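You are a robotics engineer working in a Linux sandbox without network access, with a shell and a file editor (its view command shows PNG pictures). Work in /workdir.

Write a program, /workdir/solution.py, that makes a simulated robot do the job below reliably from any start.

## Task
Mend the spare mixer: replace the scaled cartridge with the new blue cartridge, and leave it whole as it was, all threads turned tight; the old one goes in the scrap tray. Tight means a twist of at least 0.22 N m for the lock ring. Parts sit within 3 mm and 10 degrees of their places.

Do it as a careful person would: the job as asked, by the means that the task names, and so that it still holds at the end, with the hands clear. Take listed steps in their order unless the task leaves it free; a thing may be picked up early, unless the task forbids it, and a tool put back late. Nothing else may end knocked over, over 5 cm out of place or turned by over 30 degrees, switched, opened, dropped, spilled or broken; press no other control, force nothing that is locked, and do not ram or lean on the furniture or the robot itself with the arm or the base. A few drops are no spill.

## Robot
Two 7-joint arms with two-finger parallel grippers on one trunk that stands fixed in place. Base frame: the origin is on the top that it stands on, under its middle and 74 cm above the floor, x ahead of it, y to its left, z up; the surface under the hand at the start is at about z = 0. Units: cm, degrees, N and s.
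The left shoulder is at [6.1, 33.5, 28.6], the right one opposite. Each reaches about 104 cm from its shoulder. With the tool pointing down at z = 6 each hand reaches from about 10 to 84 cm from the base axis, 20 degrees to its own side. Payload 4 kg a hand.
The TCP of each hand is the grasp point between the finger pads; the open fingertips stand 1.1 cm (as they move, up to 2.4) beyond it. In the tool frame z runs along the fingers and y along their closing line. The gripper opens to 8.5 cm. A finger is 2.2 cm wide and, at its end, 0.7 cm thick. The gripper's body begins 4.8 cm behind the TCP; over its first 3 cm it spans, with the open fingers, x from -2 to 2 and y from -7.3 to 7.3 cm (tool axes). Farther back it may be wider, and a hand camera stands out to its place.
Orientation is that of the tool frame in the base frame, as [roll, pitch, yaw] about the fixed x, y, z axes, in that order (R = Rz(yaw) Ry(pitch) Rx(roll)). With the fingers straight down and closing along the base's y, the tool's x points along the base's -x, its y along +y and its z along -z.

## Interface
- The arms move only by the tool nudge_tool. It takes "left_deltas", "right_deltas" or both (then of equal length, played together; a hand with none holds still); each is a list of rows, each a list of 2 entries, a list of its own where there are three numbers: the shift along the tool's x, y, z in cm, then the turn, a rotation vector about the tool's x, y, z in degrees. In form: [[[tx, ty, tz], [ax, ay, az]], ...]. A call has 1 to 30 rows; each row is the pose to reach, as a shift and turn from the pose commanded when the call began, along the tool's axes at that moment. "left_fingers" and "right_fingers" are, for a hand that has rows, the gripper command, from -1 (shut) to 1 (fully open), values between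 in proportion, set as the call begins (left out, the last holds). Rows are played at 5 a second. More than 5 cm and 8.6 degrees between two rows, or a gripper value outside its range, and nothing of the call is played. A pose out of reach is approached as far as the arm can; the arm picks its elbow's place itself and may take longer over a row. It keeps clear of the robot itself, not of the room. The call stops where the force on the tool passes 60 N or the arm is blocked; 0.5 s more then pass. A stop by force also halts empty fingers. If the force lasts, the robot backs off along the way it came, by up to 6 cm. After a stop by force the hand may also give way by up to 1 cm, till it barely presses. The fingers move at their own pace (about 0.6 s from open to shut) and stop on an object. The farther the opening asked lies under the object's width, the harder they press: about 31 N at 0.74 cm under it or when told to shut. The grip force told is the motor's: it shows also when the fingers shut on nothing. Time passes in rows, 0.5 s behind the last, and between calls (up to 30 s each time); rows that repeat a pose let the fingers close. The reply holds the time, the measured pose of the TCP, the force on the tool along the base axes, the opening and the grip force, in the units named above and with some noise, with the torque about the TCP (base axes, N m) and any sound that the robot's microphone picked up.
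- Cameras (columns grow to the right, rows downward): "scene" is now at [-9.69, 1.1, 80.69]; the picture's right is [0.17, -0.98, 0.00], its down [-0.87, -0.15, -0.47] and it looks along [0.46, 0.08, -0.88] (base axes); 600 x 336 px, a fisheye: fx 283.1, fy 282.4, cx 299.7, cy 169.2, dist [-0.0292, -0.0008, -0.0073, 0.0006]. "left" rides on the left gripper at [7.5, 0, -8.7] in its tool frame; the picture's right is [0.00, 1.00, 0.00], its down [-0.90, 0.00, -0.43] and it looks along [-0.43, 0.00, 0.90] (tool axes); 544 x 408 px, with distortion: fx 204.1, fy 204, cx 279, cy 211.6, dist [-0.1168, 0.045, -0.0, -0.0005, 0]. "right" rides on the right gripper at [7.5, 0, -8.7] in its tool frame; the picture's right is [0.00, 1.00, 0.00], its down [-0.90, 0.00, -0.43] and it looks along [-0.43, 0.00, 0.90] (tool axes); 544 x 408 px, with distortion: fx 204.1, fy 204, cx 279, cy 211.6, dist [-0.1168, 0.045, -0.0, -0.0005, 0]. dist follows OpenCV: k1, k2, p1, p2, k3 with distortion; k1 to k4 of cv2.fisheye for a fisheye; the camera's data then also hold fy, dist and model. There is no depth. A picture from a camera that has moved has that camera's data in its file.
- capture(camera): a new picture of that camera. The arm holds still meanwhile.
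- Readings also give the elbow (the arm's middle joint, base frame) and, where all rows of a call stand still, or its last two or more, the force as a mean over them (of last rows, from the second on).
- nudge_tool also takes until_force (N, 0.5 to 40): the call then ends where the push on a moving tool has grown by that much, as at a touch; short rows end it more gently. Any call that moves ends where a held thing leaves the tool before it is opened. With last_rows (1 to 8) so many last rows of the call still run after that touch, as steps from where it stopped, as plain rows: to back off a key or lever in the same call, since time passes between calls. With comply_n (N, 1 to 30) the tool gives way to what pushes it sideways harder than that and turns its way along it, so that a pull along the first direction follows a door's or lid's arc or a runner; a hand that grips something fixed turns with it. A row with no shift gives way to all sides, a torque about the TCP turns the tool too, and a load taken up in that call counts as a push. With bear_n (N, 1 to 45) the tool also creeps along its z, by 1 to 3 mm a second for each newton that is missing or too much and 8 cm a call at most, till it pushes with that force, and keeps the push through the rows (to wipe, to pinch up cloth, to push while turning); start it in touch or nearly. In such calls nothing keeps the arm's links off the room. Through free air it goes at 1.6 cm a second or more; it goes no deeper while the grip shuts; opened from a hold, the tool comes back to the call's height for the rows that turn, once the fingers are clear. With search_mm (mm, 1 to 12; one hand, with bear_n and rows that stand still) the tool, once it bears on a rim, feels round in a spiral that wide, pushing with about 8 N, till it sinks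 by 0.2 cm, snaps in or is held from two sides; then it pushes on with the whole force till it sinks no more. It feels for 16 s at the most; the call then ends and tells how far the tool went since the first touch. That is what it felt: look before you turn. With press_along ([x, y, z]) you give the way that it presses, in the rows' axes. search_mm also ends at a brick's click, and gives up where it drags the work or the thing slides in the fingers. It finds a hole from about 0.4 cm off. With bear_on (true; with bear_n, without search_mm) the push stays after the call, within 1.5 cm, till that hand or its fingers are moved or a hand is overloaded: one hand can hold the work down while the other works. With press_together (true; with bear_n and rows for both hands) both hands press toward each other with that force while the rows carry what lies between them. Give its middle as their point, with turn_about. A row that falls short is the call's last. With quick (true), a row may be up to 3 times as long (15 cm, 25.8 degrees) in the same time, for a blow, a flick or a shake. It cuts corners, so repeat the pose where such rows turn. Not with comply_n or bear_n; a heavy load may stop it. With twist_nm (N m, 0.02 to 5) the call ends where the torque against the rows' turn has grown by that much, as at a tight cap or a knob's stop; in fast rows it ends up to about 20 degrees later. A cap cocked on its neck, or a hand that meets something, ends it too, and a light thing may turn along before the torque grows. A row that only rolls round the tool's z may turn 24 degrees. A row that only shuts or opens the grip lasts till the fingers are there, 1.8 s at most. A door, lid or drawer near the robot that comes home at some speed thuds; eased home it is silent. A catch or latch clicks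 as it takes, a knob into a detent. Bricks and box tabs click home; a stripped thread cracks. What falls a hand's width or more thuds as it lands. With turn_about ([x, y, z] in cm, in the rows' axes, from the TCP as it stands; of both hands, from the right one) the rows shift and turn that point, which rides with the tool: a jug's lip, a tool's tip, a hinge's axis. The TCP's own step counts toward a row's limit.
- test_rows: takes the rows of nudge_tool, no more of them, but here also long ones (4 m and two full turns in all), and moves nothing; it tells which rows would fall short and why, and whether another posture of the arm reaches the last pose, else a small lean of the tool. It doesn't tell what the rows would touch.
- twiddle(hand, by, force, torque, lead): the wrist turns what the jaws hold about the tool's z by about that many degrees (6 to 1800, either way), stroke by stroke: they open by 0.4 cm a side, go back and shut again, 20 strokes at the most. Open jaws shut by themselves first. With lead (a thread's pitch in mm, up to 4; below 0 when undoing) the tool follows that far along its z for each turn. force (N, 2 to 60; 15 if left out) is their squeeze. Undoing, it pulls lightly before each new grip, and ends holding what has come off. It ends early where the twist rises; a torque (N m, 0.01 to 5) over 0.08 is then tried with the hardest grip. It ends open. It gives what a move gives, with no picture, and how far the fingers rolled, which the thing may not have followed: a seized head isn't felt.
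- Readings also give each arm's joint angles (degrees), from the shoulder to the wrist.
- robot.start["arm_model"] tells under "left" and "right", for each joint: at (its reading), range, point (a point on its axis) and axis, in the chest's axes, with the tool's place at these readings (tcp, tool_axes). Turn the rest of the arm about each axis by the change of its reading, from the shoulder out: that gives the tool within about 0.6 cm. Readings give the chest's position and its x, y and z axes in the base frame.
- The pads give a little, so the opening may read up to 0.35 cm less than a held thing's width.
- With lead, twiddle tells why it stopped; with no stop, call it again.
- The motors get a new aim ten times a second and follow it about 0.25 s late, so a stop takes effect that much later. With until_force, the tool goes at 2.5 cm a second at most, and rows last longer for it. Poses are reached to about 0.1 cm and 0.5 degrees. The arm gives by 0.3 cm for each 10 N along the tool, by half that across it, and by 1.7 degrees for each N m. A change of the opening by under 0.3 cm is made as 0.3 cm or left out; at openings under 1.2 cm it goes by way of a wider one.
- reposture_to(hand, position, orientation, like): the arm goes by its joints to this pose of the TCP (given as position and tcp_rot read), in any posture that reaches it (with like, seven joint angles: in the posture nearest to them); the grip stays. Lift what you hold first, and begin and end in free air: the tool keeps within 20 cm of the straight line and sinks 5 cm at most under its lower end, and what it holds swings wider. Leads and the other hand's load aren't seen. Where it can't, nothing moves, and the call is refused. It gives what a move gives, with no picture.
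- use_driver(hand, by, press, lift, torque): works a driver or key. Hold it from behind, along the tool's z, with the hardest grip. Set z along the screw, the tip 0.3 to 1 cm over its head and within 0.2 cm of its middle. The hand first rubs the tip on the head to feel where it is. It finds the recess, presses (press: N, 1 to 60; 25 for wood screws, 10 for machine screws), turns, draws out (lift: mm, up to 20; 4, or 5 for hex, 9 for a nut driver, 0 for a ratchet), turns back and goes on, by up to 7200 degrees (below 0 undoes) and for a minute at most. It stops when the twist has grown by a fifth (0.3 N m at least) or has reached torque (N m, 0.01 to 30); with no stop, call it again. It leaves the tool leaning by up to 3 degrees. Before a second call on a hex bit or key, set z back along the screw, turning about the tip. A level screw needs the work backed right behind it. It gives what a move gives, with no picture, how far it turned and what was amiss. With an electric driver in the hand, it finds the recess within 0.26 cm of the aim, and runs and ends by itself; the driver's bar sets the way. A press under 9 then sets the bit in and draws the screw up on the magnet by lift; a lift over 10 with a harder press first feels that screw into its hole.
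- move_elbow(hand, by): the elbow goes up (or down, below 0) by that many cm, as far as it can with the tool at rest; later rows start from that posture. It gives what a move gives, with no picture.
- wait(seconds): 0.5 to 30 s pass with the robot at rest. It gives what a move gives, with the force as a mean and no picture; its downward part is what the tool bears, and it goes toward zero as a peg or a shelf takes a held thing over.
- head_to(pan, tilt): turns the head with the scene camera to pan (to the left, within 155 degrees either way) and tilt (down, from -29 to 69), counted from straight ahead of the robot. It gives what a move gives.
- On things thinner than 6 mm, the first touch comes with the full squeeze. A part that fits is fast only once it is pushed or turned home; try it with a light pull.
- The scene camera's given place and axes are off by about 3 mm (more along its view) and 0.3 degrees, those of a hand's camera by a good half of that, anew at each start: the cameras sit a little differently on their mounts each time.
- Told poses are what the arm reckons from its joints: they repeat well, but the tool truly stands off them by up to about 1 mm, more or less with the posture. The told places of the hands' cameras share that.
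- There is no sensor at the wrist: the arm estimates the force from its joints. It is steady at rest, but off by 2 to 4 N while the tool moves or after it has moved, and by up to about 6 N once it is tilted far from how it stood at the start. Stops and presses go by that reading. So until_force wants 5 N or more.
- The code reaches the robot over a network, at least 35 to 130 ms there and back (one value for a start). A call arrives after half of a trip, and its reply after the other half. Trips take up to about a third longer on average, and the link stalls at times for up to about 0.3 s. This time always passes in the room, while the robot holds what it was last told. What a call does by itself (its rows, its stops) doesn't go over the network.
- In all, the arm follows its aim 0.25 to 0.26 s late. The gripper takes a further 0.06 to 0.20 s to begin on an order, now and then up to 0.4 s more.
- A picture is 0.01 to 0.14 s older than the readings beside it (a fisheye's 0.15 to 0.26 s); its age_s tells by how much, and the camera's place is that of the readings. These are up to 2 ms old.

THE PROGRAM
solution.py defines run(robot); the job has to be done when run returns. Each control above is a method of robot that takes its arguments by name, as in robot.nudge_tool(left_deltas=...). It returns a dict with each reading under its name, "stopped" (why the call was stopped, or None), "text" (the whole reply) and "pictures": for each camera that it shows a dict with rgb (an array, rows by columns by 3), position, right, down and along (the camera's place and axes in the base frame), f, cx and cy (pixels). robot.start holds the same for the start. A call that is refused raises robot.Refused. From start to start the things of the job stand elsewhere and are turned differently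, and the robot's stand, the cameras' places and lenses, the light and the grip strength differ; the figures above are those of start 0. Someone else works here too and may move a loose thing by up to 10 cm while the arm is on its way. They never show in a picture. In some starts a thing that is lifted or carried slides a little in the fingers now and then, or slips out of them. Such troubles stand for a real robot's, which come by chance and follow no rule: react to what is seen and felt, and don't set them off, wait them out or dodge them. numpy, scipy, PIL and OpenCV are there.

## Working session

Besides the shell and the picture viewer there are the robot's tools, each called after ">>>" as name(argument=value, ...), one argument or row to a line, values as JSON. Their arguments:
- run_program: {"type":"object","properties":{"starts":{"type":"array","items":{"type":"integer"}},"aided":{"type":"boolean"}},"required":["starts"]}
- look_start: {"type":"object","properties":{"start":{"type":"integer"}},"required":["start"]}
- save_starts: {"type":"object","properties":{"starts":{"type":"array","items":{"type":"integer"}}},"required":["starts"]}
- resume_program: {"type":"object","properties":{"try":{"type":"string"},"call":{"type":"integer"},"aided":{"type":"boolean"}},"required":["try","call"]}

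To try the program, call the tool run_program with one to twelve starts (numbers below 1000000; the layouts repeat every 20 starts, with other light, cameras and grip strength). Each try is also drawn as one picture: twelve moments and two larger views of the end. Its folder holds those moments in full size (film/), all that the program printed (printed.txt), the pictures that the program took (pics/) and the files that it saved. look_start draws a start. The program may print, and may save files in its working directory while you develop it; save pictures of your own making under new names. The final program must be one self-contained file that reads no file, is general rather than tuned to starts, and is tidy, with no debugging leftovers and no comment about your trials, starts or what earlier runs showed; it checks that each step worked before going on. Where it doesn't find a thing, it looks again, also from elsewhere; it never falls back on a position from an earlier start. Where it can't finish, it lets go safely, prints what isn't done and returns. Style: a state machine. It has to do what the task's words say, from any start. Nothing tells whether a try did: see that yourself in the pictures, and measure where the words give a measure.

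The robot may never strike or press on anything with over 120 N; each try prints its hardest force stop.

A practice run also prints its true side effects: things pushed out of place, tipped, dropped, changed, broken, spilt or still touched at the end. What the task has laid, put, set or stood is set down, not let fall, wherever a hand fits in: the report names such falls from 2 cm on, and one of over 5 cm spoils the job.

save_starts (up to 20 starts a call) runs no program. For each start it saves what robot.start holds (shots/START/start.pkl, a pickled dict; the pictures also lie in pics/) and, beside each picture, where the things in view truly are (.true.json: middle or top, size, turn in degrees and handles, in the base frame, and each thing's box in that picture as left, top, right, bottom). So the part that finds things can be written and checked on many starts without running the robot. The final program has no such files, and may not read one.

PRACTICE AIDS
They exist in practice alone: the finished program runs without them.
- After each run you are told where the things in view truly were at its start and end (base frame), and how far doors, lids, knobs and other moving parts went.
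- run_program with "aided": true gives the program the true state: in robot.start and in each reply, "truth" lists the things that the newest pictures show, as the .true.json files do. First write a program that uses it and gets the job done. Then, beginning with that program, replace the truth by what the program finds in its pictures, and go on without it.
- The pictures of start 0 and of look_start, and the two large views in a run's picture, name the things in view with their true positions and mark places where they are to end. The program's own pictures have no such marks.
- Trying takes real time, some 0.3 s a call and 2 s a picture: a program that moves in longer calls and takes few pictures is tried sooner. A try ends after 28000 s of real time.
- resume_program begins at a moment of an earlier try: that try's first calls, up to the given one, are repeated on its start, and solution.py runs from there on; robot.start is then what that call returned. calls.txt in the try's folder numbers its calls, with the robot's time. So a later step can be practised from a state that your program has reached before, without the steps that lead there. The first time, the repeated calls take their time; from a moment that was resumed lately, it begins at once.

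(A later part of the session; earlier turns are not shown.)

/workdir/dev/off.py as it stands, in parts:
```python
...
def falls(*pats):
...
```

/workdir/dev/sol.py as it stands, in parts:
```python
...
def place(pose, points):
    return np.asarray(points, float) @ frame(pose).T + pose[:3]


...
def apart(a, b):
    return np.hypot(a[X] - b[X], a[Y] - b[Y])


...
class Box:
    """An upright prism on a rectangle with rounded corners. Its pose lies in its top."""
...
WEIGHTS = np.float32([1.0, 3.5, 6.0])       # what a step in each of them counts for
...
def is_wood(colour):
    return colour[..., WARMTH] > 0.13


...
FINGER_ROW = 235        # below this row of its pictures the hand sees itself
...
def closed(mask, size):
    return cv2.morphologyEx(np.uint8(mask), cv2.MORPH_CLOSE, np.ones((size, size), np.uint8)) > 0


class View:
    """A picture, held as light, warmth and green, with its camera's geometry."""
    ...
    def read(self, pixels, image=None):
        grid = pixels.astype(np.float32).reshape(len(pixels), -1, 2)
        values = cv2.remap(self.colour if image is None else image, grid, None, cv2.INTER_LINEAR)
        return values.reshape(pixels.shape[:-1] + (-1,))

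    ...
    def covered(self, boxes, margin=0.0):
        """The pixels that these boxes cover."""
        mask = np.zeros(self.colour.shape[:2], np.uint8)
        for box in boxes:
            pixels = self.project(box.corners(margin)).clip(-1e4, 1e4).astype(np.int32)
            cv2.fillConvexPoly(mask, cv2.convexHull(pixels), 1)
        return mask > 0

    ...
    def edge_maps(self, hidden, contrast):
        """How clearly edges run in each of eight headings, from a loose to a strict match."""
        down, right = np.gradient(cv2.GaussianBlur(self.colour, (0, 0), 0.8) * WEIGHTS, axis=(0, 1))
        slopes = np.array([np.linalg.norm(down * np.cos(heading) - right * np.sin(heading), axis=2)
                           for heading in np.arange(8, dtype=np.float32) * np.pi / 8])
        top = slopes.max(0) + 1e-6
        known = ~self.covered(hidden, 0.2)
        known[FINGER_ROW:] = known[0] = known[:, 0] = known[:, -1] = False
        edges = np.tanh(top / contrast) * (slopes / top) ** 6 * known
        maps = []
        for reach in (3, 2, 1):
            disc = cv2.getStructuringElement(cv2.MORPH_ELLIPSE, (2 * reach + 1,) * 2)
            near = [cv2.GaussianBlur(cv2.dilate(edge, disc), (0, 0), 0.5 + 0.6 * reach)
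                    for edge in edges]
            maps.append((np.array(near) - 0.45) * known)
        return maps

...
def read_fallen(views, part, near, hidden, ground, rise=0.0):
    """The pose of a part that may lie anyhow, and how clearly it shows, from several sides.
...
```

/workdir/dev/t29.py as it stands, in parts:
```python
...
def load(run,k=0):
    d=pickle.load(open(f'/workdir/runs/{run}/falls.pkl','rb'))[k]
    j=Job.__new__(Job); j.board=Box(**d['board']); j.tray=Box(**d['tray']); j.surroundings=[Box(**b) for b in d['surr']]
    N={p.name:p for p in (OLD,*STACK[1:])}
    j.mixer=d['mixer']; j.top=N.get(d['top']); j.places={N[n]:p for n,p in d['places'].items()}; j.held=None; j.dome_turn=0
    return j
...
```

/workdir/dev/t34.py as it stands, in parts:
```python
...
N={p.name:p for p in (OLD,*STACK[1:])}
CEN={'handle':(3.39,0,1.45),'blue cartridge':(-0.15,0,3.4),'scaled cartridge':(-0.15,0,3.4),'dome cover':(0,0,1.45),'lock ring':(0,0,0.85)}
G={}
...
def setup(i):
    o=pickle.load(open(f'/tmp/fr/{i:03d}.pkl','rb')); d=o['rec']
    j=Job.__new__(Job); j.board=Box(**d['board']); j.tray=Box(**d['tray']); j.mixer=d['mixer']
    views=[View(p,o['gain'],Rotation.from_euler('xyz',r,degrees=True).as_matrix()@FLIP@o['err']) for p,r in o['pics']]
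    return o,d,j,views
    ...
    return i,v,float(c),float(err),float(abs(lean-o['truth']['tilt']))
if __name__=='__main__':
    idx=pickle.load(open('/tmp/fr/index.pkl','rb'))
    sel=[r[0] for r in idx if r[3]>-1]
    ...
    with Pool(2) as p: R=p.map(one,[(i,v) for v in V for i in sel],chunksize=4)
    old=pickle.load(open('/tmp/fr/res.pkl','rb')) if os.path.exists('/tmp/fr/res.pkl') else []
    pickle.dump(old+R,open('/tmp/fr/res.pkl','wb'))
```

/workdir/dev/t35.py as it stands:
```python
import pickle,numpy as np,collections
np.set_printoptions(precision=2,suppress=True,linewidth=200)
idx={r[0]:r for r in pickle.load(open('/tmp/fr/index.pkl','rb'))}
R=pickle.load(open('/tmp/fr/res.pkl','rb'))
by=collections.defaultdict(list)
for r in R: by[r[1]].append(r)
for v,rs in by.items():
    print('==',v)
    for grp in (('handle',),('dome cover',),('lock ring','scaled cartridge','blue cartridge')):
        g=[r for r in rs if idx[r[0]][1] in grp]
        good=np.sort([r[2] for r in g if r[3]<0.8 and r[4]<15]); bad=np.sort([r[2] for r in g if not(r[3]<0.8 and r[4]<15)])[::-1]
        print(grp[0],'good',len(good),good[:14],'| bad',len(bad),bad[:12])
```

View /tmp/woodmask.png

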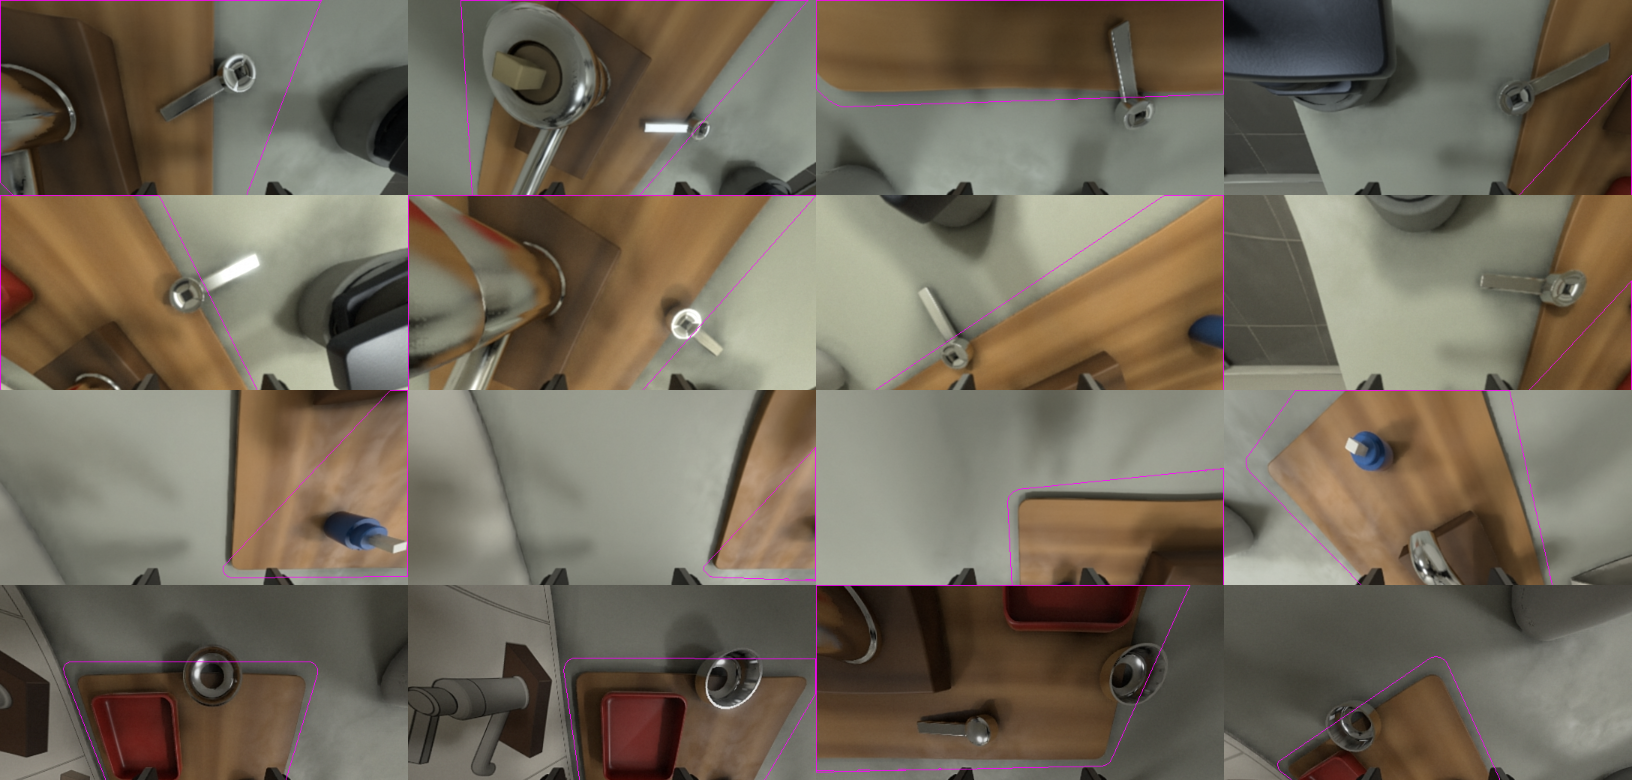

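```bash
cd /workdir; ls runs | tail -30 | tr '\n' ' '; cd dev; cat > t37.py <<'E'
import pickle,numpy as np,cv2,glob,sys
from sol import *
ims=[]
for run in sorted(glob.glob('/workdir/runs/065*'))[:8]:
    try: D=pickle.load(open(run+'/data.pkl','rb')); F=pickle.load(open(run+'/falls.pkl','rb'))
    except Exception as e: print(run,e); continue
    if not F: continue
    d=F[0]; board=Box(**d['board']); surr=[Box(**b) for b in d['surr']]
    hi=[x for x in D if x['state']=='retrieve' and x['pic']['position'][2]>37 and x['gain'] is not None]
    seen=[]
    for x in hi:
        if any(apart(x['pic']['position'],s)<8 for s in seen): continue
        seen.append(x['pic']['position'])
        v=View(x['pic'],x['gain']); im=x['pic']['rgb'].copy()
        for m,c in ((v.covered(surr),(255,0,255)),(v.covered([Box(board.pose,np.add(board.half,(15,24)),depth=0)]),(0,255,0))):
            cv2.drawContours(im,cv2.findContours(m.astype(np.uint8),cv2.RETR_LIST,cv2.CHAIN_APPROX_NONE)[0],-1,c,1)
        ims.append(cv2.resize(im[:260],(408,195)))
        if len(seen)>=3: break
    del D
ims=ims[:20]
while len(ims)%4: ims.append(0*ims[0])
cv2.imwrite('/tmp/surr.png',np.vstack([np.hstack(ims[i:i+4]) for i in range(0,len(ims),4)])[...,::-1])
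E
python3 t37.py
```

```text
061_start3304 061_start3305 061_start3306 061_start3307 061_start3308 061_start3309 061_start3310 061_start3311 061_start3312 061_start3313 061_start3314 061_start3315 062_start3311 063_start3311 064_start104 064_start108 064_start110 064_start113 064_start115 064_start118 064_start119 064_start3311 065_start102 065_start104 065_start108 065_start110 065_start113 065_start115 065_start118 065_start119 
```

View /tmp/surr.png

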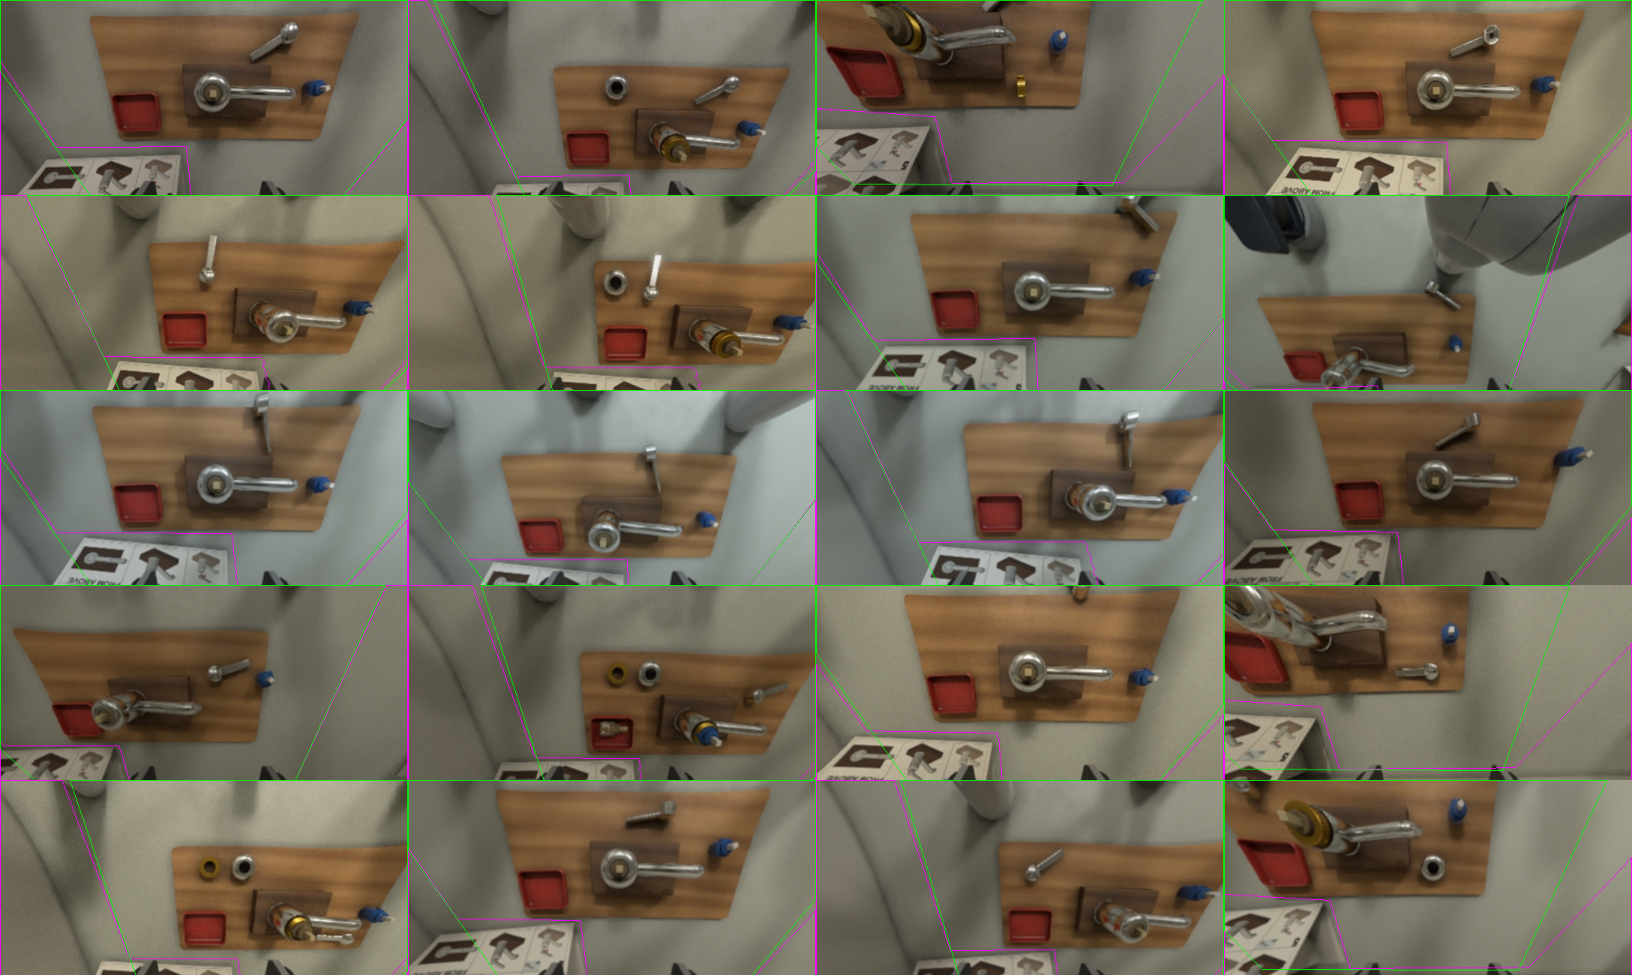

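```bash
cd /workdir/dev; cat > t38.py <<'E'
from t34 import *
import t34
def edge_maps(self, hidden, contrast):
    factor,base,cl,di=G['v']
    down, right = np.gradient(cv2.GaussianBlur(self.colour, (0, 0), 0.8) * WEIGHTS, axis=(0, 1))
    slopes = np.array([np.linalg.norm(down * np.cos(heading) - right * np.sin(heading), axis=2)
                       for heading in np.arange(8, dtype=np.float32) * np.pi / 8])
    top = slopes.max(0) + 1e-6
    known = ~self.covered(hidden, 0.2)
    wood=cv2.dilate(np.uint8(closed(is_wood(self.smooth),cl)),np.ones((di,di),np.uint8))>0
    known[FINGER_ROW:] = known[0] = known[:, 0] = known[:, -1] = False
    edges = np.tanh(top / np.float32(contrast*np.where(wood,1,factor))) * (slopes / top) ** 6 * known
    maps = []
    for reach in (3, 2, 1):
        disc = cv2.getStructuringElement(cv2.MORPH_ELLIPSE, (2 * reach + 1,) * 2)
        near = [cv2.GaussianBlur(cv2.dilate(edge, disc), (0, 0), 0.5 + 0.6 * reach) for edge in edges]
        maps.append((np.array(near) - np.float32(np.where(wood,0.45,base))) * known)
    return maps
t34.edge_maps=edge_maps
if __name__=='__main__':
    idx=pickle.load(open('/tmp/fr/index.pkl','rb'))
    sel=[r[0] for r in idx if eval(sys.argv[2])]
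    V=eval(sys.argv[1])
    with Pool(2) as p: R=p.map(one,[(i,v) for v in V for i in sel],chunksize=4)
    old=pickle.load(open('/tmp/fr/res.pkl','rb')) if os.path.exists('/tmp/fr/res.pkl') else []
    pickle.dump(old+R,open('/tmp/fr/res.pkl','wb'))
E
time python3 t38.py "[(0.4,0.55,61,21),(0.4,0.55,1,35)]" "r[3]>-1"; python3 t35.py
```

```text
== (1, 0)
handle good 31 [0.03 0.05 0.05 0.05 0.05 0.07 0.07 0.08 0.09 0.1  0.12 0.13 0.13 0.13] | bad 38 [0.06 0.05 0.04 0.02 0.02 0.02 0.02 0.02 0.02 0.02 0.02 0.02]
dome cover good 4 [0.08 0.22 0.3  0.35] | bad 14 [ 0.07  0.05  0.05  0.03  0.02  0.01  0.01  0.    0.   -0.   -0.   -0.  ]
lock ring good 11 [0.2  0.22 0.27 0.3  0.3  0.3  0.3  0.41 0.41 0.41 0.42] | bad 0 []
== (0.5, 0)
handle good 33 [0.13 0.2  0.2  0.21 0.21 0.21 0.21 0.21 0.22 0.22 0.22 0.23 0.23 0.23] | bad 36 [0.16 0.14 0.13 0.12 0.07 0.06 0.05 0.04 0.03 0.03 0.03 0.03]
dome cover good 4 [0.2  0.36 0.37 0.42] | bad 14 [0.1  0.1  0.08 0.08 0.08 0.07 0.04 0.04 0.04 0.03 0.02 0.02]
lock ring good 11 [0.22 0.26 0.32 0.35 0.37 0.37 0.37 0.43 0.48 0.48 0.49] | bad 0 []
== (0.5, 0.6)
handle good 32 [0.15 0.16 0.17 0.17 0.18 0.18 0.19 0.19 0.2  0.21 0.21 0.21 0.21 0.21] | bad 37 [0.18 0.17 0.14 0.13 0.12 0.08 0.06 0.06 0.05 0.05 0.04 0.03]
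dome cover good 4 [0.17 0.29 0.32 0.35] | bad 14 [0.1  0.1  0.08 0.08 0.08 0.07 0.04 0.04 0.04 0.03 0.02 0.02]
lock ring good 11 [0.17 0.23 0.28 0.3  0.31 0.32 0.32 0.36 0.48 0.48 0.49] | bad 0 []
== (0.5, 1.5, 0.45)
handle good 33 [0.17 0.18 0.18 0.19 0.2  0.2  0.2  0.2  0.2  0.21 0.22 0.22 0.22 0.22] | bad 36 [0.13 0.12 0.12 0.09 0.08 0.06 0.05 0.04 0.03 0.03 0.03 0.03]
dome cover good 4 [0.19 0.34 0.35 0.4 ] | bad 14 [0.1  0.1  0.08 0.08 0.07 0.06 0.04 0.04 0.04 0.03 0.02 0.02]
lock ring good 11 [0.21 0.24 0.3  0.33 0.34 0.35 0.35 0.42 0.48 0.48 0.49] | bad 0 []
== (0.5, 1.5, 0.5)
handle good 32 [0.14 0.16 0.16 0.17 0.17 0.18 0.18 0.18 0.18 0.19 0.19 0.19 0.19 0.2 ] | bad 37 [0.14 0.09 0.09 0.08 0.07 0.05 0.03 0.03 0.02 0.02 0.02 0.02]
dome cover good 4 [0.15 0.31 0.33 0.39] | bad 14 [0.09 0.07 0.06 0.05 0.05 0.03 0.03 0.03 0.01 0.01 0.01 0.01]
lock ring good 11 [0.21 0.23 0.28 0.31 0.32 0.32 0.32 0.4  0.43 0.43 0.44] | bad 0 []
== (0.4, 1.5, 0.55)
handle good 33 [0.13 0.14 0.15 0.16 0.16 0.17 0.17 0.18 0.18 0.19 0.19 0.19 0.19 0.19] | bad 36 [0.09 0.08 0.07 0.07 0.05 0.04 0.03 0.02 0.02 0.02 0.02 0.02]
dome cover good 4 [0.16 0.31 0.32 0.39] | bad 14 [0.08 0.06 0.05 0.03 0.02 0.02 0.02 0.02 0.01 0.01 0.01 0.01]
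lock ring good 11 [0.2  0.22 0.26 0.3  0.3  0.3  0.31 0.39 0.39 0.39 0.4 ] | bad 0 []
== (0.4, 0.55, 61, 21)
handle good 33 [0.13 0.14 0.15 0.15 0.16 0.16 0.17 0.17 0.18 0.18 0.2  0.2  0.2  0.2 ] | bad 36 [0.11 0.1  0.08 0.07 0.06 0.03 0.02 0.02 0.02 0.02 0.02 0.02]
dome cover good 4 [0.13 0.31 0.33 0.38] | bad 14 [0.09 0.06 0.05 0.03 0.02 0.02 0.02 0.02 0.01 0.01 0.01 0.01]
lock ring good 11 [0.22 0.22 0.27 0.3  0.3  0.31 0.31 0.4  0.41 0.41 0.42] | bad 0 []
== (0.4, 0.55, 1, 35)
handle good 34 [0.07 0.13 0.15 0.15 0.16 0.16 0.16 0.17 0.17 0.18 0.19 0.19 0.19 0.19] | bad 35 [0.07 0.07 0.06 0.04 0.03 0.02 0.02 0.02 0.02 0.02 0.02 0.02]
dome cover good 4 [0.13 0.3  0.32 0.36] | bad 14 [0.09 0.06 0.05 0.03 0.02 0.02 0.02 0.02 0.01 0.01 0.01 0.01]
lock ring good 11 [0.21 0.22 0.27 0.3  0.3  0.3  0.31 0.41 0.41 0.41 0.42] | bad 0 []
real	5m16.324s
user	10m11.247s
sys	0m5.483s
```

```bash
cd /workdir/dev; mv /tmp/fr/res.pkl /tmp/fr/res_off.pkl; (time python3 t38.py "[(1,0.45,1,1),(0.4,0.55,61,21),(0.4,0.55,1,35)]" "r[3]<=-1"; python3 t35.py) > /tmp/t38.out 2>&1; cat /tmp/t38.out
```

```text
Still running in the background as job /tmp/bash_jobs.1000/28609cc21fa0 (pid 14665).
```

```bash
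cat /tmp/t38.out
```

```text
real	26m20.140s
user	50m2.544s
sys	0m32.397s
== (1, 0.45, 1, 1)
handle good 81 [0.08 0.13 0.17 0.17 0.18 0.21 0.22 0.22 0.22 0.23 0.23 0.24 0.24 0.24] | bad 13 [0.24 0.03 0.03 0.01 0.01 0.   0.   0.   0.   0.   0.   0.  ]
dome cover good 35 [0.11 0.13 0.16 0.19 0.2  0.28 0.35 0.35 0.36 0.37 0.37 0.37 0.37 0.37] | bad 5 [0.01 0.   0.   0.   0.  ]
lock ring good 138 [0.09 0.1  0.13 0.13 0.16 0.17 0.18 0.18 0.2  0.2  0.2  0.2  0.21 0.21] | bad 8 [0.28 0.06 0.06 0.06 0.06 0.06 0.05 0.03]
== (0.4, 0.55, 61, 21)
handle good 81 [0.1  0.14 0.17 0.17 0.18 0.2  0.22 0.23 0.23 0.23 0.24 0.24 0.24 0.24] | bad 13 [ 0.24  0.02  0.01  0.    0.    0.    0.    0.    0.    0.   -0.   -0.  ]
dome cover good 35 [0.13 0.13 0.17 0.19 0.2  0.29 0.35 0.36 0.36 0.37 0.37 0.37 0.37 0.38] | bad 5 [0.01 0.   0.   0.   0.  ]
lock ring good 138 [0.09 0.09 0.1  0.13 0.14 0.17 0.18 0.18 0.19 0.2  0.21 0.21 0.21 0.21] | bad 8 [0.28 0.06 0.06 0.06 0.06 0.06 0.05 0.03]
== (0.4, 0.55, 1, 35)
handle good 81 [0.1  0.13 0.17 0.18 0.18 0.21 0.22 0.23 0.23 0.23 0.24 0.24 0.24 0.24] | bad 13 [ 0.24  0.02  0.02  0.    0.    0.    0.    0.    0.    0.   -0.   -0.  ]
dome cover good 35 [0.12 0.12 0.18 0.19 0.2  0.29 0.35 0.36 0.36 0.37 0.37 0.37 0.37 0.37] | bad 5 [0.01 0.   0.   0.   0.  ]
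lock ring good 138 [0.1  0.13 0.14 0.14 0.17 0.18 0.18 0.18 0.2  0.2  0.21 0.21 0.21 0.21] | bad 8 [0.28 0.06 0.06 0.06 0.06 0.06 0.05 0.03]
```

```bash
cd /workdir; python3 - <<'E'
p='dev/sol.py'; s=open(p).read()
old='''        edges = np.tanh(top / contrast) * (slopes / top) ** 6 * known
'''
new='''        # Chrome is much fainter against the grey bench than against wood.
        by_wood = cv2.dilate(np.uint8(is_wood(self.smooth)), np.ones((35, 35), np.uint8)) > 0
        boost, bar = np.float32([np.where(by_wood, 1.0, 2.5), np.where(by_wood, 0.45, 0.55)])
        edges = np.tanh(boost * top / contrast) * (slopes / top) ** 6 * known
'''
assert s.count(old)==1; s=s.replace(old,new)
old='maps.append((np.array(near) - 0.45) * known)'
assert s.count(old)==1; s=s.replace(old,'maps.append((np.array(near) - bar) * known)')
open(p,'w').write(s)
E
awk 'length>100' dev/sol.py; cd dev; cat > t39.py <<'E'
from t34 import *
import time
for i in [r[0] for r in pickle.load(open('/tmp/fr/index.pkl','rb')) if r[3]>-1][:6]:
    o,d,j,views=setup(i); part=N[d['part']]; t=time.process_time()
    pose,c=read_fallen(views,part,d['near'],[Box(**b) for b in d['hidden']],j.ground)
    print(i,part.name,round(float(c),3),np.linalg.norm(place(pose,CEN[part.name])-o['truth']['centre']).round(2),round(time.process_time()-t,1), views[0].edge_maps([],0.1)[0].dtype)
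E
python3 t39.py; cd ..; cat dev/prep_drop.py | head -50; cat dev/prep_inject.py
```

```text
10 handle 0.273 0.28 4.0 float32
14 dome cover 0.322 0.28 2.9 float32
28 lock ring 0.411 0.13 2.9 float32
42 handle 0.169 0.14 4.0 float32
57 handle 0.199 0.19 3.8 float32
61 lock ring 0.407 0.15 2.7 float32

LIMIT = 900
def prepare(job):
    import types
    rng = np.random.default_rng(int(abs(P.start['left_position'][0]) * 100) + globals().get('SEED', 0))
    def tname(part): return part.name.replace('handle', 'mixer handle')
    def pictures(part, kind):
        job.places.pop(part, None)
        job.arm.follow([at_height(job.arm.pose, 26)])
        job.ease_arm()
        i0 = len(P.data)
        job.look_down(job.vantages()[0], 40, 0)
        t = P.T[tname(part)]; c = np.array(t['centre'])
        log('   DROPPED', kind, part.name, t['centre'], t['yaw'], t['tilt'], 'rel', c[:2] - job.mixer[:2])
        job.places[part] = make_pose(c, max(c[2] - part.shape[0][2] / 2, 0), t['yaw'] + 180)
        if part is HANDLE: job.places[part] = _foot(tname(part)); job.places[part][TILT] = 0; job.places[part][Z] = c[2] - 1.4
        try:
            job.look_down(c + np.r_[rng.normal(0, .5, 2), 0], max(c[2] + 16, 19.7), 90)
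            for yaw in (0, 90, 180, 270):
                spot = shifted(make_pose(c, yaw=yaw), 11, 0)
                best = None
                for rise in (0, 3, 6, 10):
                    for turn in sorted((90, -90, 60, -60, 120, -120, 30, -30, 0), key=lambda a: abs(abs(a) - 90) * 9 + abs(wrap(yaw + a, YAW_LOW) - job.arm.pose[YAW])):
                        hand = make_pose(spot, c[2] + 16.5 + rise, wrap(yaw + turn, YAW_LOW)); hand[:3] = place(hand, -CAMERA)
                        if clearance([hand], hand_balls(8.5), job.obstacles()) > 1.2 and job.can_reach(hand): best = hand; break
                    if best is not None: break
                if best is not None: job.travel(best, opening=8.5); job.look()
        except Trouble as e: log('  trouble', e)
        P.falls.append(dict(idx=i0, n=len(P.data) - i0, part=part.name, kind=kind, near=c, hidden=[vars(b) for b in job.standing(but=part)], mixer=job.mixer.copy(), board=vars(job.board), tray=vars(job.tray), top=job.top and job.top.name, places={k.name: v for k, v in job.places.items()}))
        return P.T[tname(part)]
    def drop_on(goals):
        poses = job.arm.way(goals, 2.5, 8.0)
        high = [i for i, p in enumerate(poses) if underside(p, job.held.balls) > 9 and apart(p, job.mixer) > 3.5] or [len(poses) // 2]
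        k = int(rng.choice(high))
        for a in range(0, k + 1, 30):
            if job.arm.play(job.arm.rows(poses[a:min(a + 30, k + 1)])): break
        w = job.held.width; job.held = None
        job.arm.play(job.arm.rows([poses[k]] * 2 + [at_height(p, poses[k][Z]) for p in poses[k + 1:k + 2]]), opening=w + 1.0)
    def script():
        job.find_work(); job.survey()
        for part in (HANDLE, DOME, RING, OLD, BLUE):
          try:
            job.ease_arm(); job.look_into_mixer(90)
            if part is not BLUE:
                if job.top is not part: log('  wrong top'); continue
                job.unscrew() if part is RING else job.take_off()
                job.move([raised(job.arm.pose, part.entry)], step=1.0)
                job.top = STACK[STACK.index(BLUE if part is OLD else part) - 1]
                hand = next(job.free_spots(job.held.landings()[0][1]))
                drop_on(job.route(raised(hand, 2.5), 6))

LIMIT = 1300
def prepare(job):
    rng = np.random.default_rng(int(abs(P.start['left_position'][0]) * 100) + globals().get('SEED', 0))
    plan = {(part, 'put_away') for part in (HANDLE, DOME, RING, OLD)} | {(part, 'put_on') for part in STACK[1:] if rng.random() < 0.3}
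    follow = job.arm.follow
    def dropping(goals, step=4.0, **o):
        if job.held and step == 2.5 and (job.held.part, P.state) in plan:
            plan.remove((job.held.part, P.state))
            poses = job.arm.way(goals, globals().get("FINE", 1.2), 8.0)
            gone = np.cumsum(np.linalg.norm(np.diff([job.arm.pose] + poses, axis=0)[:, :3], axis=1))
            d = rng.uniform(*globals().get("DROP", (4, 19))) if P.state == 'put_away' else rng.uniform(15, 30)
            k = min(int(np.searchsorted(gone, d)), len(poses) - 2)
            for a in range(0, k + 1, 25):
                if job.arm.play(job.arm.rows(poses[a:min(a + 25, k + 1)])): return job.arm.reply['stopped']
            log('   INJECT', job.held.part.name, poses[k][:3] - job.mixer[:3])
            job.arm.play(job.arm.rows([poses[k]] + [at_height(p, poses[k][Z]) for p in poses[k + 1:k + 3]]), opening=job.held.width + 1.0)
            job.arm.stay(opening=0)
            return 'the held thing left the tool'
        return follow(goals, step, **o)
    job.arm.follow = dropping
```

```bash
cd /workdir; cat dev/sol.py dev/wrap.py dev/prep_near.py > solution.py; cat >> solution.py <<'E'
PLAN=[('handle','put_away'),('dome cover','put_away'),('handle','put_on')]
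DROP=(1.0,6.0)
LIMIT=1800
E
python3 -c "import ast;ast.parse(open('/workdir/solution.py').read())"
```

```text
(no output)
```

>>> run_program(
  starts=[115,104,110,118,113,119],
  aided=true,
)

```text
start 115: the program ran to its end; ended at 1004 s after 622 calls; force stops 0; side effects: none; picture: runs/066_start115/film.png
truly, at the start (base frame, cm): blue cartridge middle [35.4, 35.0, 4.4], turned 178.0 degrees; dome cover middle [35.1, 8.5, 15.3], turned -90.0 degrees; mixer handle middle [35.1, 11.9, 18.5], turned -90.0 degrees; mixer scrap top [39.6, -9.5, 1.4], turned -90.0 degrees; spare mixer middle [35.1, 13.4, 8.1], turned -90.0 degrees; scrap tray middle [39.6, -9.5, 2.3], turned -90.0 degrees; mixer parts board middle [33.6, 11.0, 0.5], turned -90.0 degrees; mixer leaflet middle [62.2, -22.8, 13.3], turned -93.0 degrees
truly, at the end (base frame, cm): dome cover middle [35.1, 8.5, 15.3], turned 2.0 degrees; mixer handle middle [35.0, 11.9, 18.5], turned -89.0 degrees; scaled cartridge middle [39.7, -9.7, 4.8], turned -90.0 degrees; mixer scrap top [39.6, -9.5, 1.4], turned -90.0 degrees; spare mixer middle [35.0, 13.4, 8.1], turned -90.0 degrees; mixer parts board middle [33.6, 11.0, 0.5], turned -90.0 degrees; mixer leaflet middle [62.2, -22.8, 13.3], turned -93.0 degrees; scrap tray middle [39.6, -9.5, 2.3], turned -90.0 degrees
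put_away: the handle has slipped
put_away: the dome cover has slipped
put_on: the handle has slipped
The mixer is mended.

start 104: the program ran to its end; ended at 1690 s after 1288 calls; force stops 0; side effects: none; picture: runs/066_start104/film.png
truly, at the start (base frame, cm): blue cartridge middle [28.3, 18.4, 4.4], turned 142.0 degrees; dome cover middle [30.1, -6.5, 15.3], turned -90.0 degrees; mixer handle middle [30.1, -3.1, 18.5], turned -90.0 degrees; mixer scrap top [34.6, -24.5, 1.4], turned -90.0 degrees; mixer leaflet middle [56.2, -25.6, 13.3], turned -95.0 degrees; scrap tray middle [34.6, -24.5, 2.3], turned -90.0 degrees; spare mixer middle [30.1, -1.6, 8.1], turned -90.0 degrees; mixer parts board middle [28.6, -4.0, 0.5], turned -90.0 degrees
truly, at the end (base frame, cm): dome cover middle [30.0, -6.5, 15.3], turned 177.0 degrees; mixer handle middle [30.3, -3.1, 18.5], turned -94.0 degrees; scaled cartridge middle [34.6, -24.7, 4.8], turned -90.0 degrees; mixer scrap top [34.6, -24.5, 1.4], turned -90.0 degrees; spare mixer middle [30.0, -1.7, 8.1], turned -90.0 degrees; mixer parts board middle [28.6, -4.0, 0.5], turned -90.0 degrees; scrap tray middle [34.6, -24.5, 2.3], turned -90.0 degrees; mixer leaflet middle [56.2, -25.6, 13.3], turned -95.0 degrees
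put_away: the handle has slipped
put_away: the dome cover has slipped
retrieve: row 1 steps farther than a row can; nothing moved
put_on: the handle has slipped
put_on: the hand cannot get at the handle
put_on: the hand cannot get at the handle
The mixer is mended.

start 110: the program ran to its end; ended at 1636 s after 1296 calls; force stops 0; side effects: none; picture: runs/066_start110/film.png
truly, at the start (base frame, cm): blue cartridge middle [30.0, 28.0, 4.4], turned -21.0 degrees; dome cover middle [30.1, 3.5, 15.3], turned -90.0 degrees; mixer handle middle [30.1, 6.9, 18.5], turned -90.0 degrees; mixer scrap top [34.6, -14.5, 1.4], turned -90.0 degrees; mixer leaflet middle [56.1, -14.1, 13.3], turned -96.0 degrees; scrap tray middle [34.6, -14.5, 2.3], turned -90.0 degrees; spare mixer middle [30.1, 8.4, 8.1], turned -90.0 degrees; mixer parts board middle [28.6, 6.0, 0.5], turned -90.0 degrees
truly, at the end (base frame, cm): blue cartridge middle [30.0, 28.0, 4.4], turned -21.0 degrees; lock ring middle [30.1, 3.4, 14.9], turned -90.0 degrees; dome cover middle [42.9, 5.8, 2.2], turned -142.0 degrees; mixer handle middle [20.9, -14.4, 1.9], turned 90.0 degrees; scaled cartridge middle [30.1, 3.3, 15.2], turned -90.0 degrees; mixer scrap top [35.0, -14.6, 1.4], turned -87.0 degrees; spare mixer middle [30.1, 8.3, 8.1], turned -90.0 degrees; mixer parts board middle [28.6, 5.9, 0.5], turned -90.0 degrees; mixer leaflet middle [56.1, -14.1, 13.3], turned -96.0 degrees; scrap tray middle [35.0, -14.6, 2.3], turned -87.0 degrees
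put_away: the handle has slipped
retrieve: the handle has slipped
put_away: the dome cover has slipped
retrieve: the hand cannot get at the dome cover
retrieve: the hand cannot get at the dome cover
retrieve: the hand cannot get at the dome cover
retrieve: the hand cannot get at the dome cover
retrieve: the hand cannot get at the dome cover
retrieve: the hand cannot get at the dome cover
retrieve: the hand cannot get at the dome cover
retrieve: the hand cannot get at the dome cover
retrieve: the hand cannot get at the dome cover
Not done: scaled cartridge, blue cartridge, lock ring, dome cover, handle not in place.

start 118: the program ran to its end; ended at 620 s after 925 calls; force stops 0; side effects: none; picture: runs/066_start118/film.png
truly, at the start (base frame, cm): blue cartridge middle [25.2, 15.7, 4.4], turned -150.0 degrees; dome cover middle [30.1, -6.5, 15.3], turned -90.0 degrees; mixer handle middle [30.1, -3.1, 18.5], turned -90.0 degrees; mixer scrap top [34.6, -24.5, 1.4], turned -90.0 degrees; scrap tray middle [34.6, -24.5, 2.3], turned -90.0 degrees; mixer leaflet middle [55.3, -38.5, 13.3], turned -85.0 degrees; spare mixer middle [30.1, -1.6, 8.1], turned -90.0 degrees; mixer parts board middle [28.6, -4.0, 0.5], turned -90.0 degrees
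truly, at the end (base frame, cm): blue cartridge middle [23.1, 27.4, 4.4], turned -149.0 degrees; lock ring middle [28.6, 6.0, 15.1], turned -137.0 degrees; dome cover middle [34.6, 29.4, 2.5], turned 10.0 degrees; mixer handle middle [18.4, -7.2, 1.9], turned -90.0 degrees; scaled cartridge middle [28.6, 5.8, 15.2], turned -87.0 degrees; mixer scrap top [33.3, -12.5, 1.4], turned -89.0 degrees; spare mixer middle [28.4, 10.8, 8.1], turned -87.0 degrees; mixer parts board middle [26.9, 7.9, 0.5], turned -89.0 degrees; scrap tray middle [33.3, -12.5, 2.3], turned -89.0 degrees; mixer leaflet middle [55.3, -38.5, 13.3], turned -85.0 degrees
put_away: the handle has slipped
put_away: the dome cover has slipped
unscrew: stopped in row 2 (left hand): the held thing left the tool; the commanded pose is now the measured one
inspect: the hand cannot get over the mixer
inspect: the hand cannot get over the mixer
inspect: the hand cannot get over the mixer
inspect: the hand cannot get over the mixer
inspect: the hand cannot get over the mixer
inspect: the hand cannot get over the mixer
inspect: the hand cannot get over the mixer
inspect: the hand cannot get over the mixer
inspect: the hand cannot get over the mixer
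leave: the hand falls short
Not done: scaled cartridge, blue cartridge, lock ring, dome cover, handle not in place.

start 113: the program ran to its end; ended at 1268 s after 755 calls; force stops 0; side effects: none; picture: runs/066_start113/film.png
truly, at the start (base frame, cm): blue cartridge middle [30.0, 28.3, 4.4], turned 145.0 degrees; dome cover middle [35.1, -1.5, 15.3], turned -90.0 degrees; mixer handle middle [35.1, 1.9, 18.5], turned -90.0 degrees; mixer scrap top [39.6, -19.5, 1.4], turned -90.0 degrees; scrap tray middle [39.6, -19.5, 2.3], turned -90.0 degrees; mixer leaflet middle [59.5, -34.1, 13.3], turned -88.0 degrees; spare mixer middle [35.1, 3.4, 8.1], turned -90.0 degrees; square flask middle [54.6, 6.0, 83.0], turned -84.0 degrees; mixer parts board middle [33.6, 1.0, 0.5], turned -90.0 degrees; tidy parts board middle [59.1, -14.0, 78.7], turned -90.0 degrees; tidy tray middle [56.6, -14.0, 78.2], turned -90.0 degrees
truly, at the end (base frame, cm): dome cover middle [35.1, -1.7, 15.3], turned 134.0 degrees; mixer handle middle [35.0, 1.7, 18.5], turned -88.0 degrees; scaled cartridge middle [39.9, -19.7, 4.8], turned -90.0 degrees; mixer scrap top [39.7, -19.6, 1.4], turned -90.0 degrees; spare mixer middle [35.1, 3.2, 8.1], turned -90.0 degrees; mixer parts board middle [33.6, 0.9, 0.5], turned -90.0 degrees; mixer leaflet middle [59.5, -34.1, 13.3], turned -88.0 degrees; scrap tray middle [39.7, -19.6, 2.3], turned -90.0 degrees
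put_away: the handle has slipped
put_away: the dome cover has slipped
put_on: the handle has slipped
The mixer is mended.

start 119: the program ran to its end; ended at 741 s after 888 calls; force stops 0; side effects: none; picture: runs/066_start119/film.png
truly, at the start (base frame, cm): blue cartridge middle [37.0, 25.5, 4.4], turned -17.0 degrees; dome cover middle [35.1, -1.5, 15.3], turned -90.0 degrees; mixer handle middle [35.1, 1.9, 18.5], turned -90.0 degrees; mixer scrap top [39.6, -19.5, 1.4], turned -90.0 degrees; tidy tray middle [56.6, -14.0, 78.2], turned -90.0 degrees; tidy parts board middle [59.1, -14.0, 78.7], turned -90.0 degrees; spare mixer middle [35.1, 3.4, 8.1], turned -90.0 degrees; scrap tray middle [39.6, -19.5, 2.3], turned -90.0 degrees; sponge cradle middle [53.1, -34.0, 79.1], turned -95.0 degrees; square flask middle [54.6, 6.0, 83.0], turned -84.0 degrees
truly, at the end (base frame, cm): blue cartridge middle [35.1, -1.6, 15.2], turned -90.0 degrees; lock ring middle [35.1, -1.5, 14.9], turned 23.0 degrees; dome cover middle [18.0, -13.8, 2.0], turned -101.0 degrees; mixer handle middle [25.2, -0.7, 1.9], turned 99.0 degrees; scaled cartridge middle [39.7, -19.7, 4.8], turned -90.0 degrees; mixer scrap top [39.6, -19.5, 1.4], turned -90.0 degrees; scrap tray middle [39.6, -19.5, 2.3], turned -90.0 degrees; mixer parts board middle [33.6, 1.0, 0.5], turned -90.0 degrees; spare mixer middle [35.1, 3.3, 8.1], turned -90.0 degrees; mixer leaflet middle [61.1, -27.1, 13.3], turned -90.0 degrees
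put_away: the handle has slipped
put_away: the dome cover has slipped
put_on: the dome cover does not keep its place
put_on: the dome cover does not keep its place
retrieve: the hand falls short
inspect: the hand cannot get over the mixer
inspect: the hand cannot get over the mixer
inspect: the hand cannot get over the mixer
inspect: the hand cannot get over the mixer
inspect: the hand cannot get over the mixer
inspect: the hand cannot get over the mixer
inspect: the hand cannot get over the mixer
inspect: the hand cannot get over the mixer
inspect: the hand cannot get over the mixer
leave: the hand falls short
Not done: dome cover, handle not in place.
```

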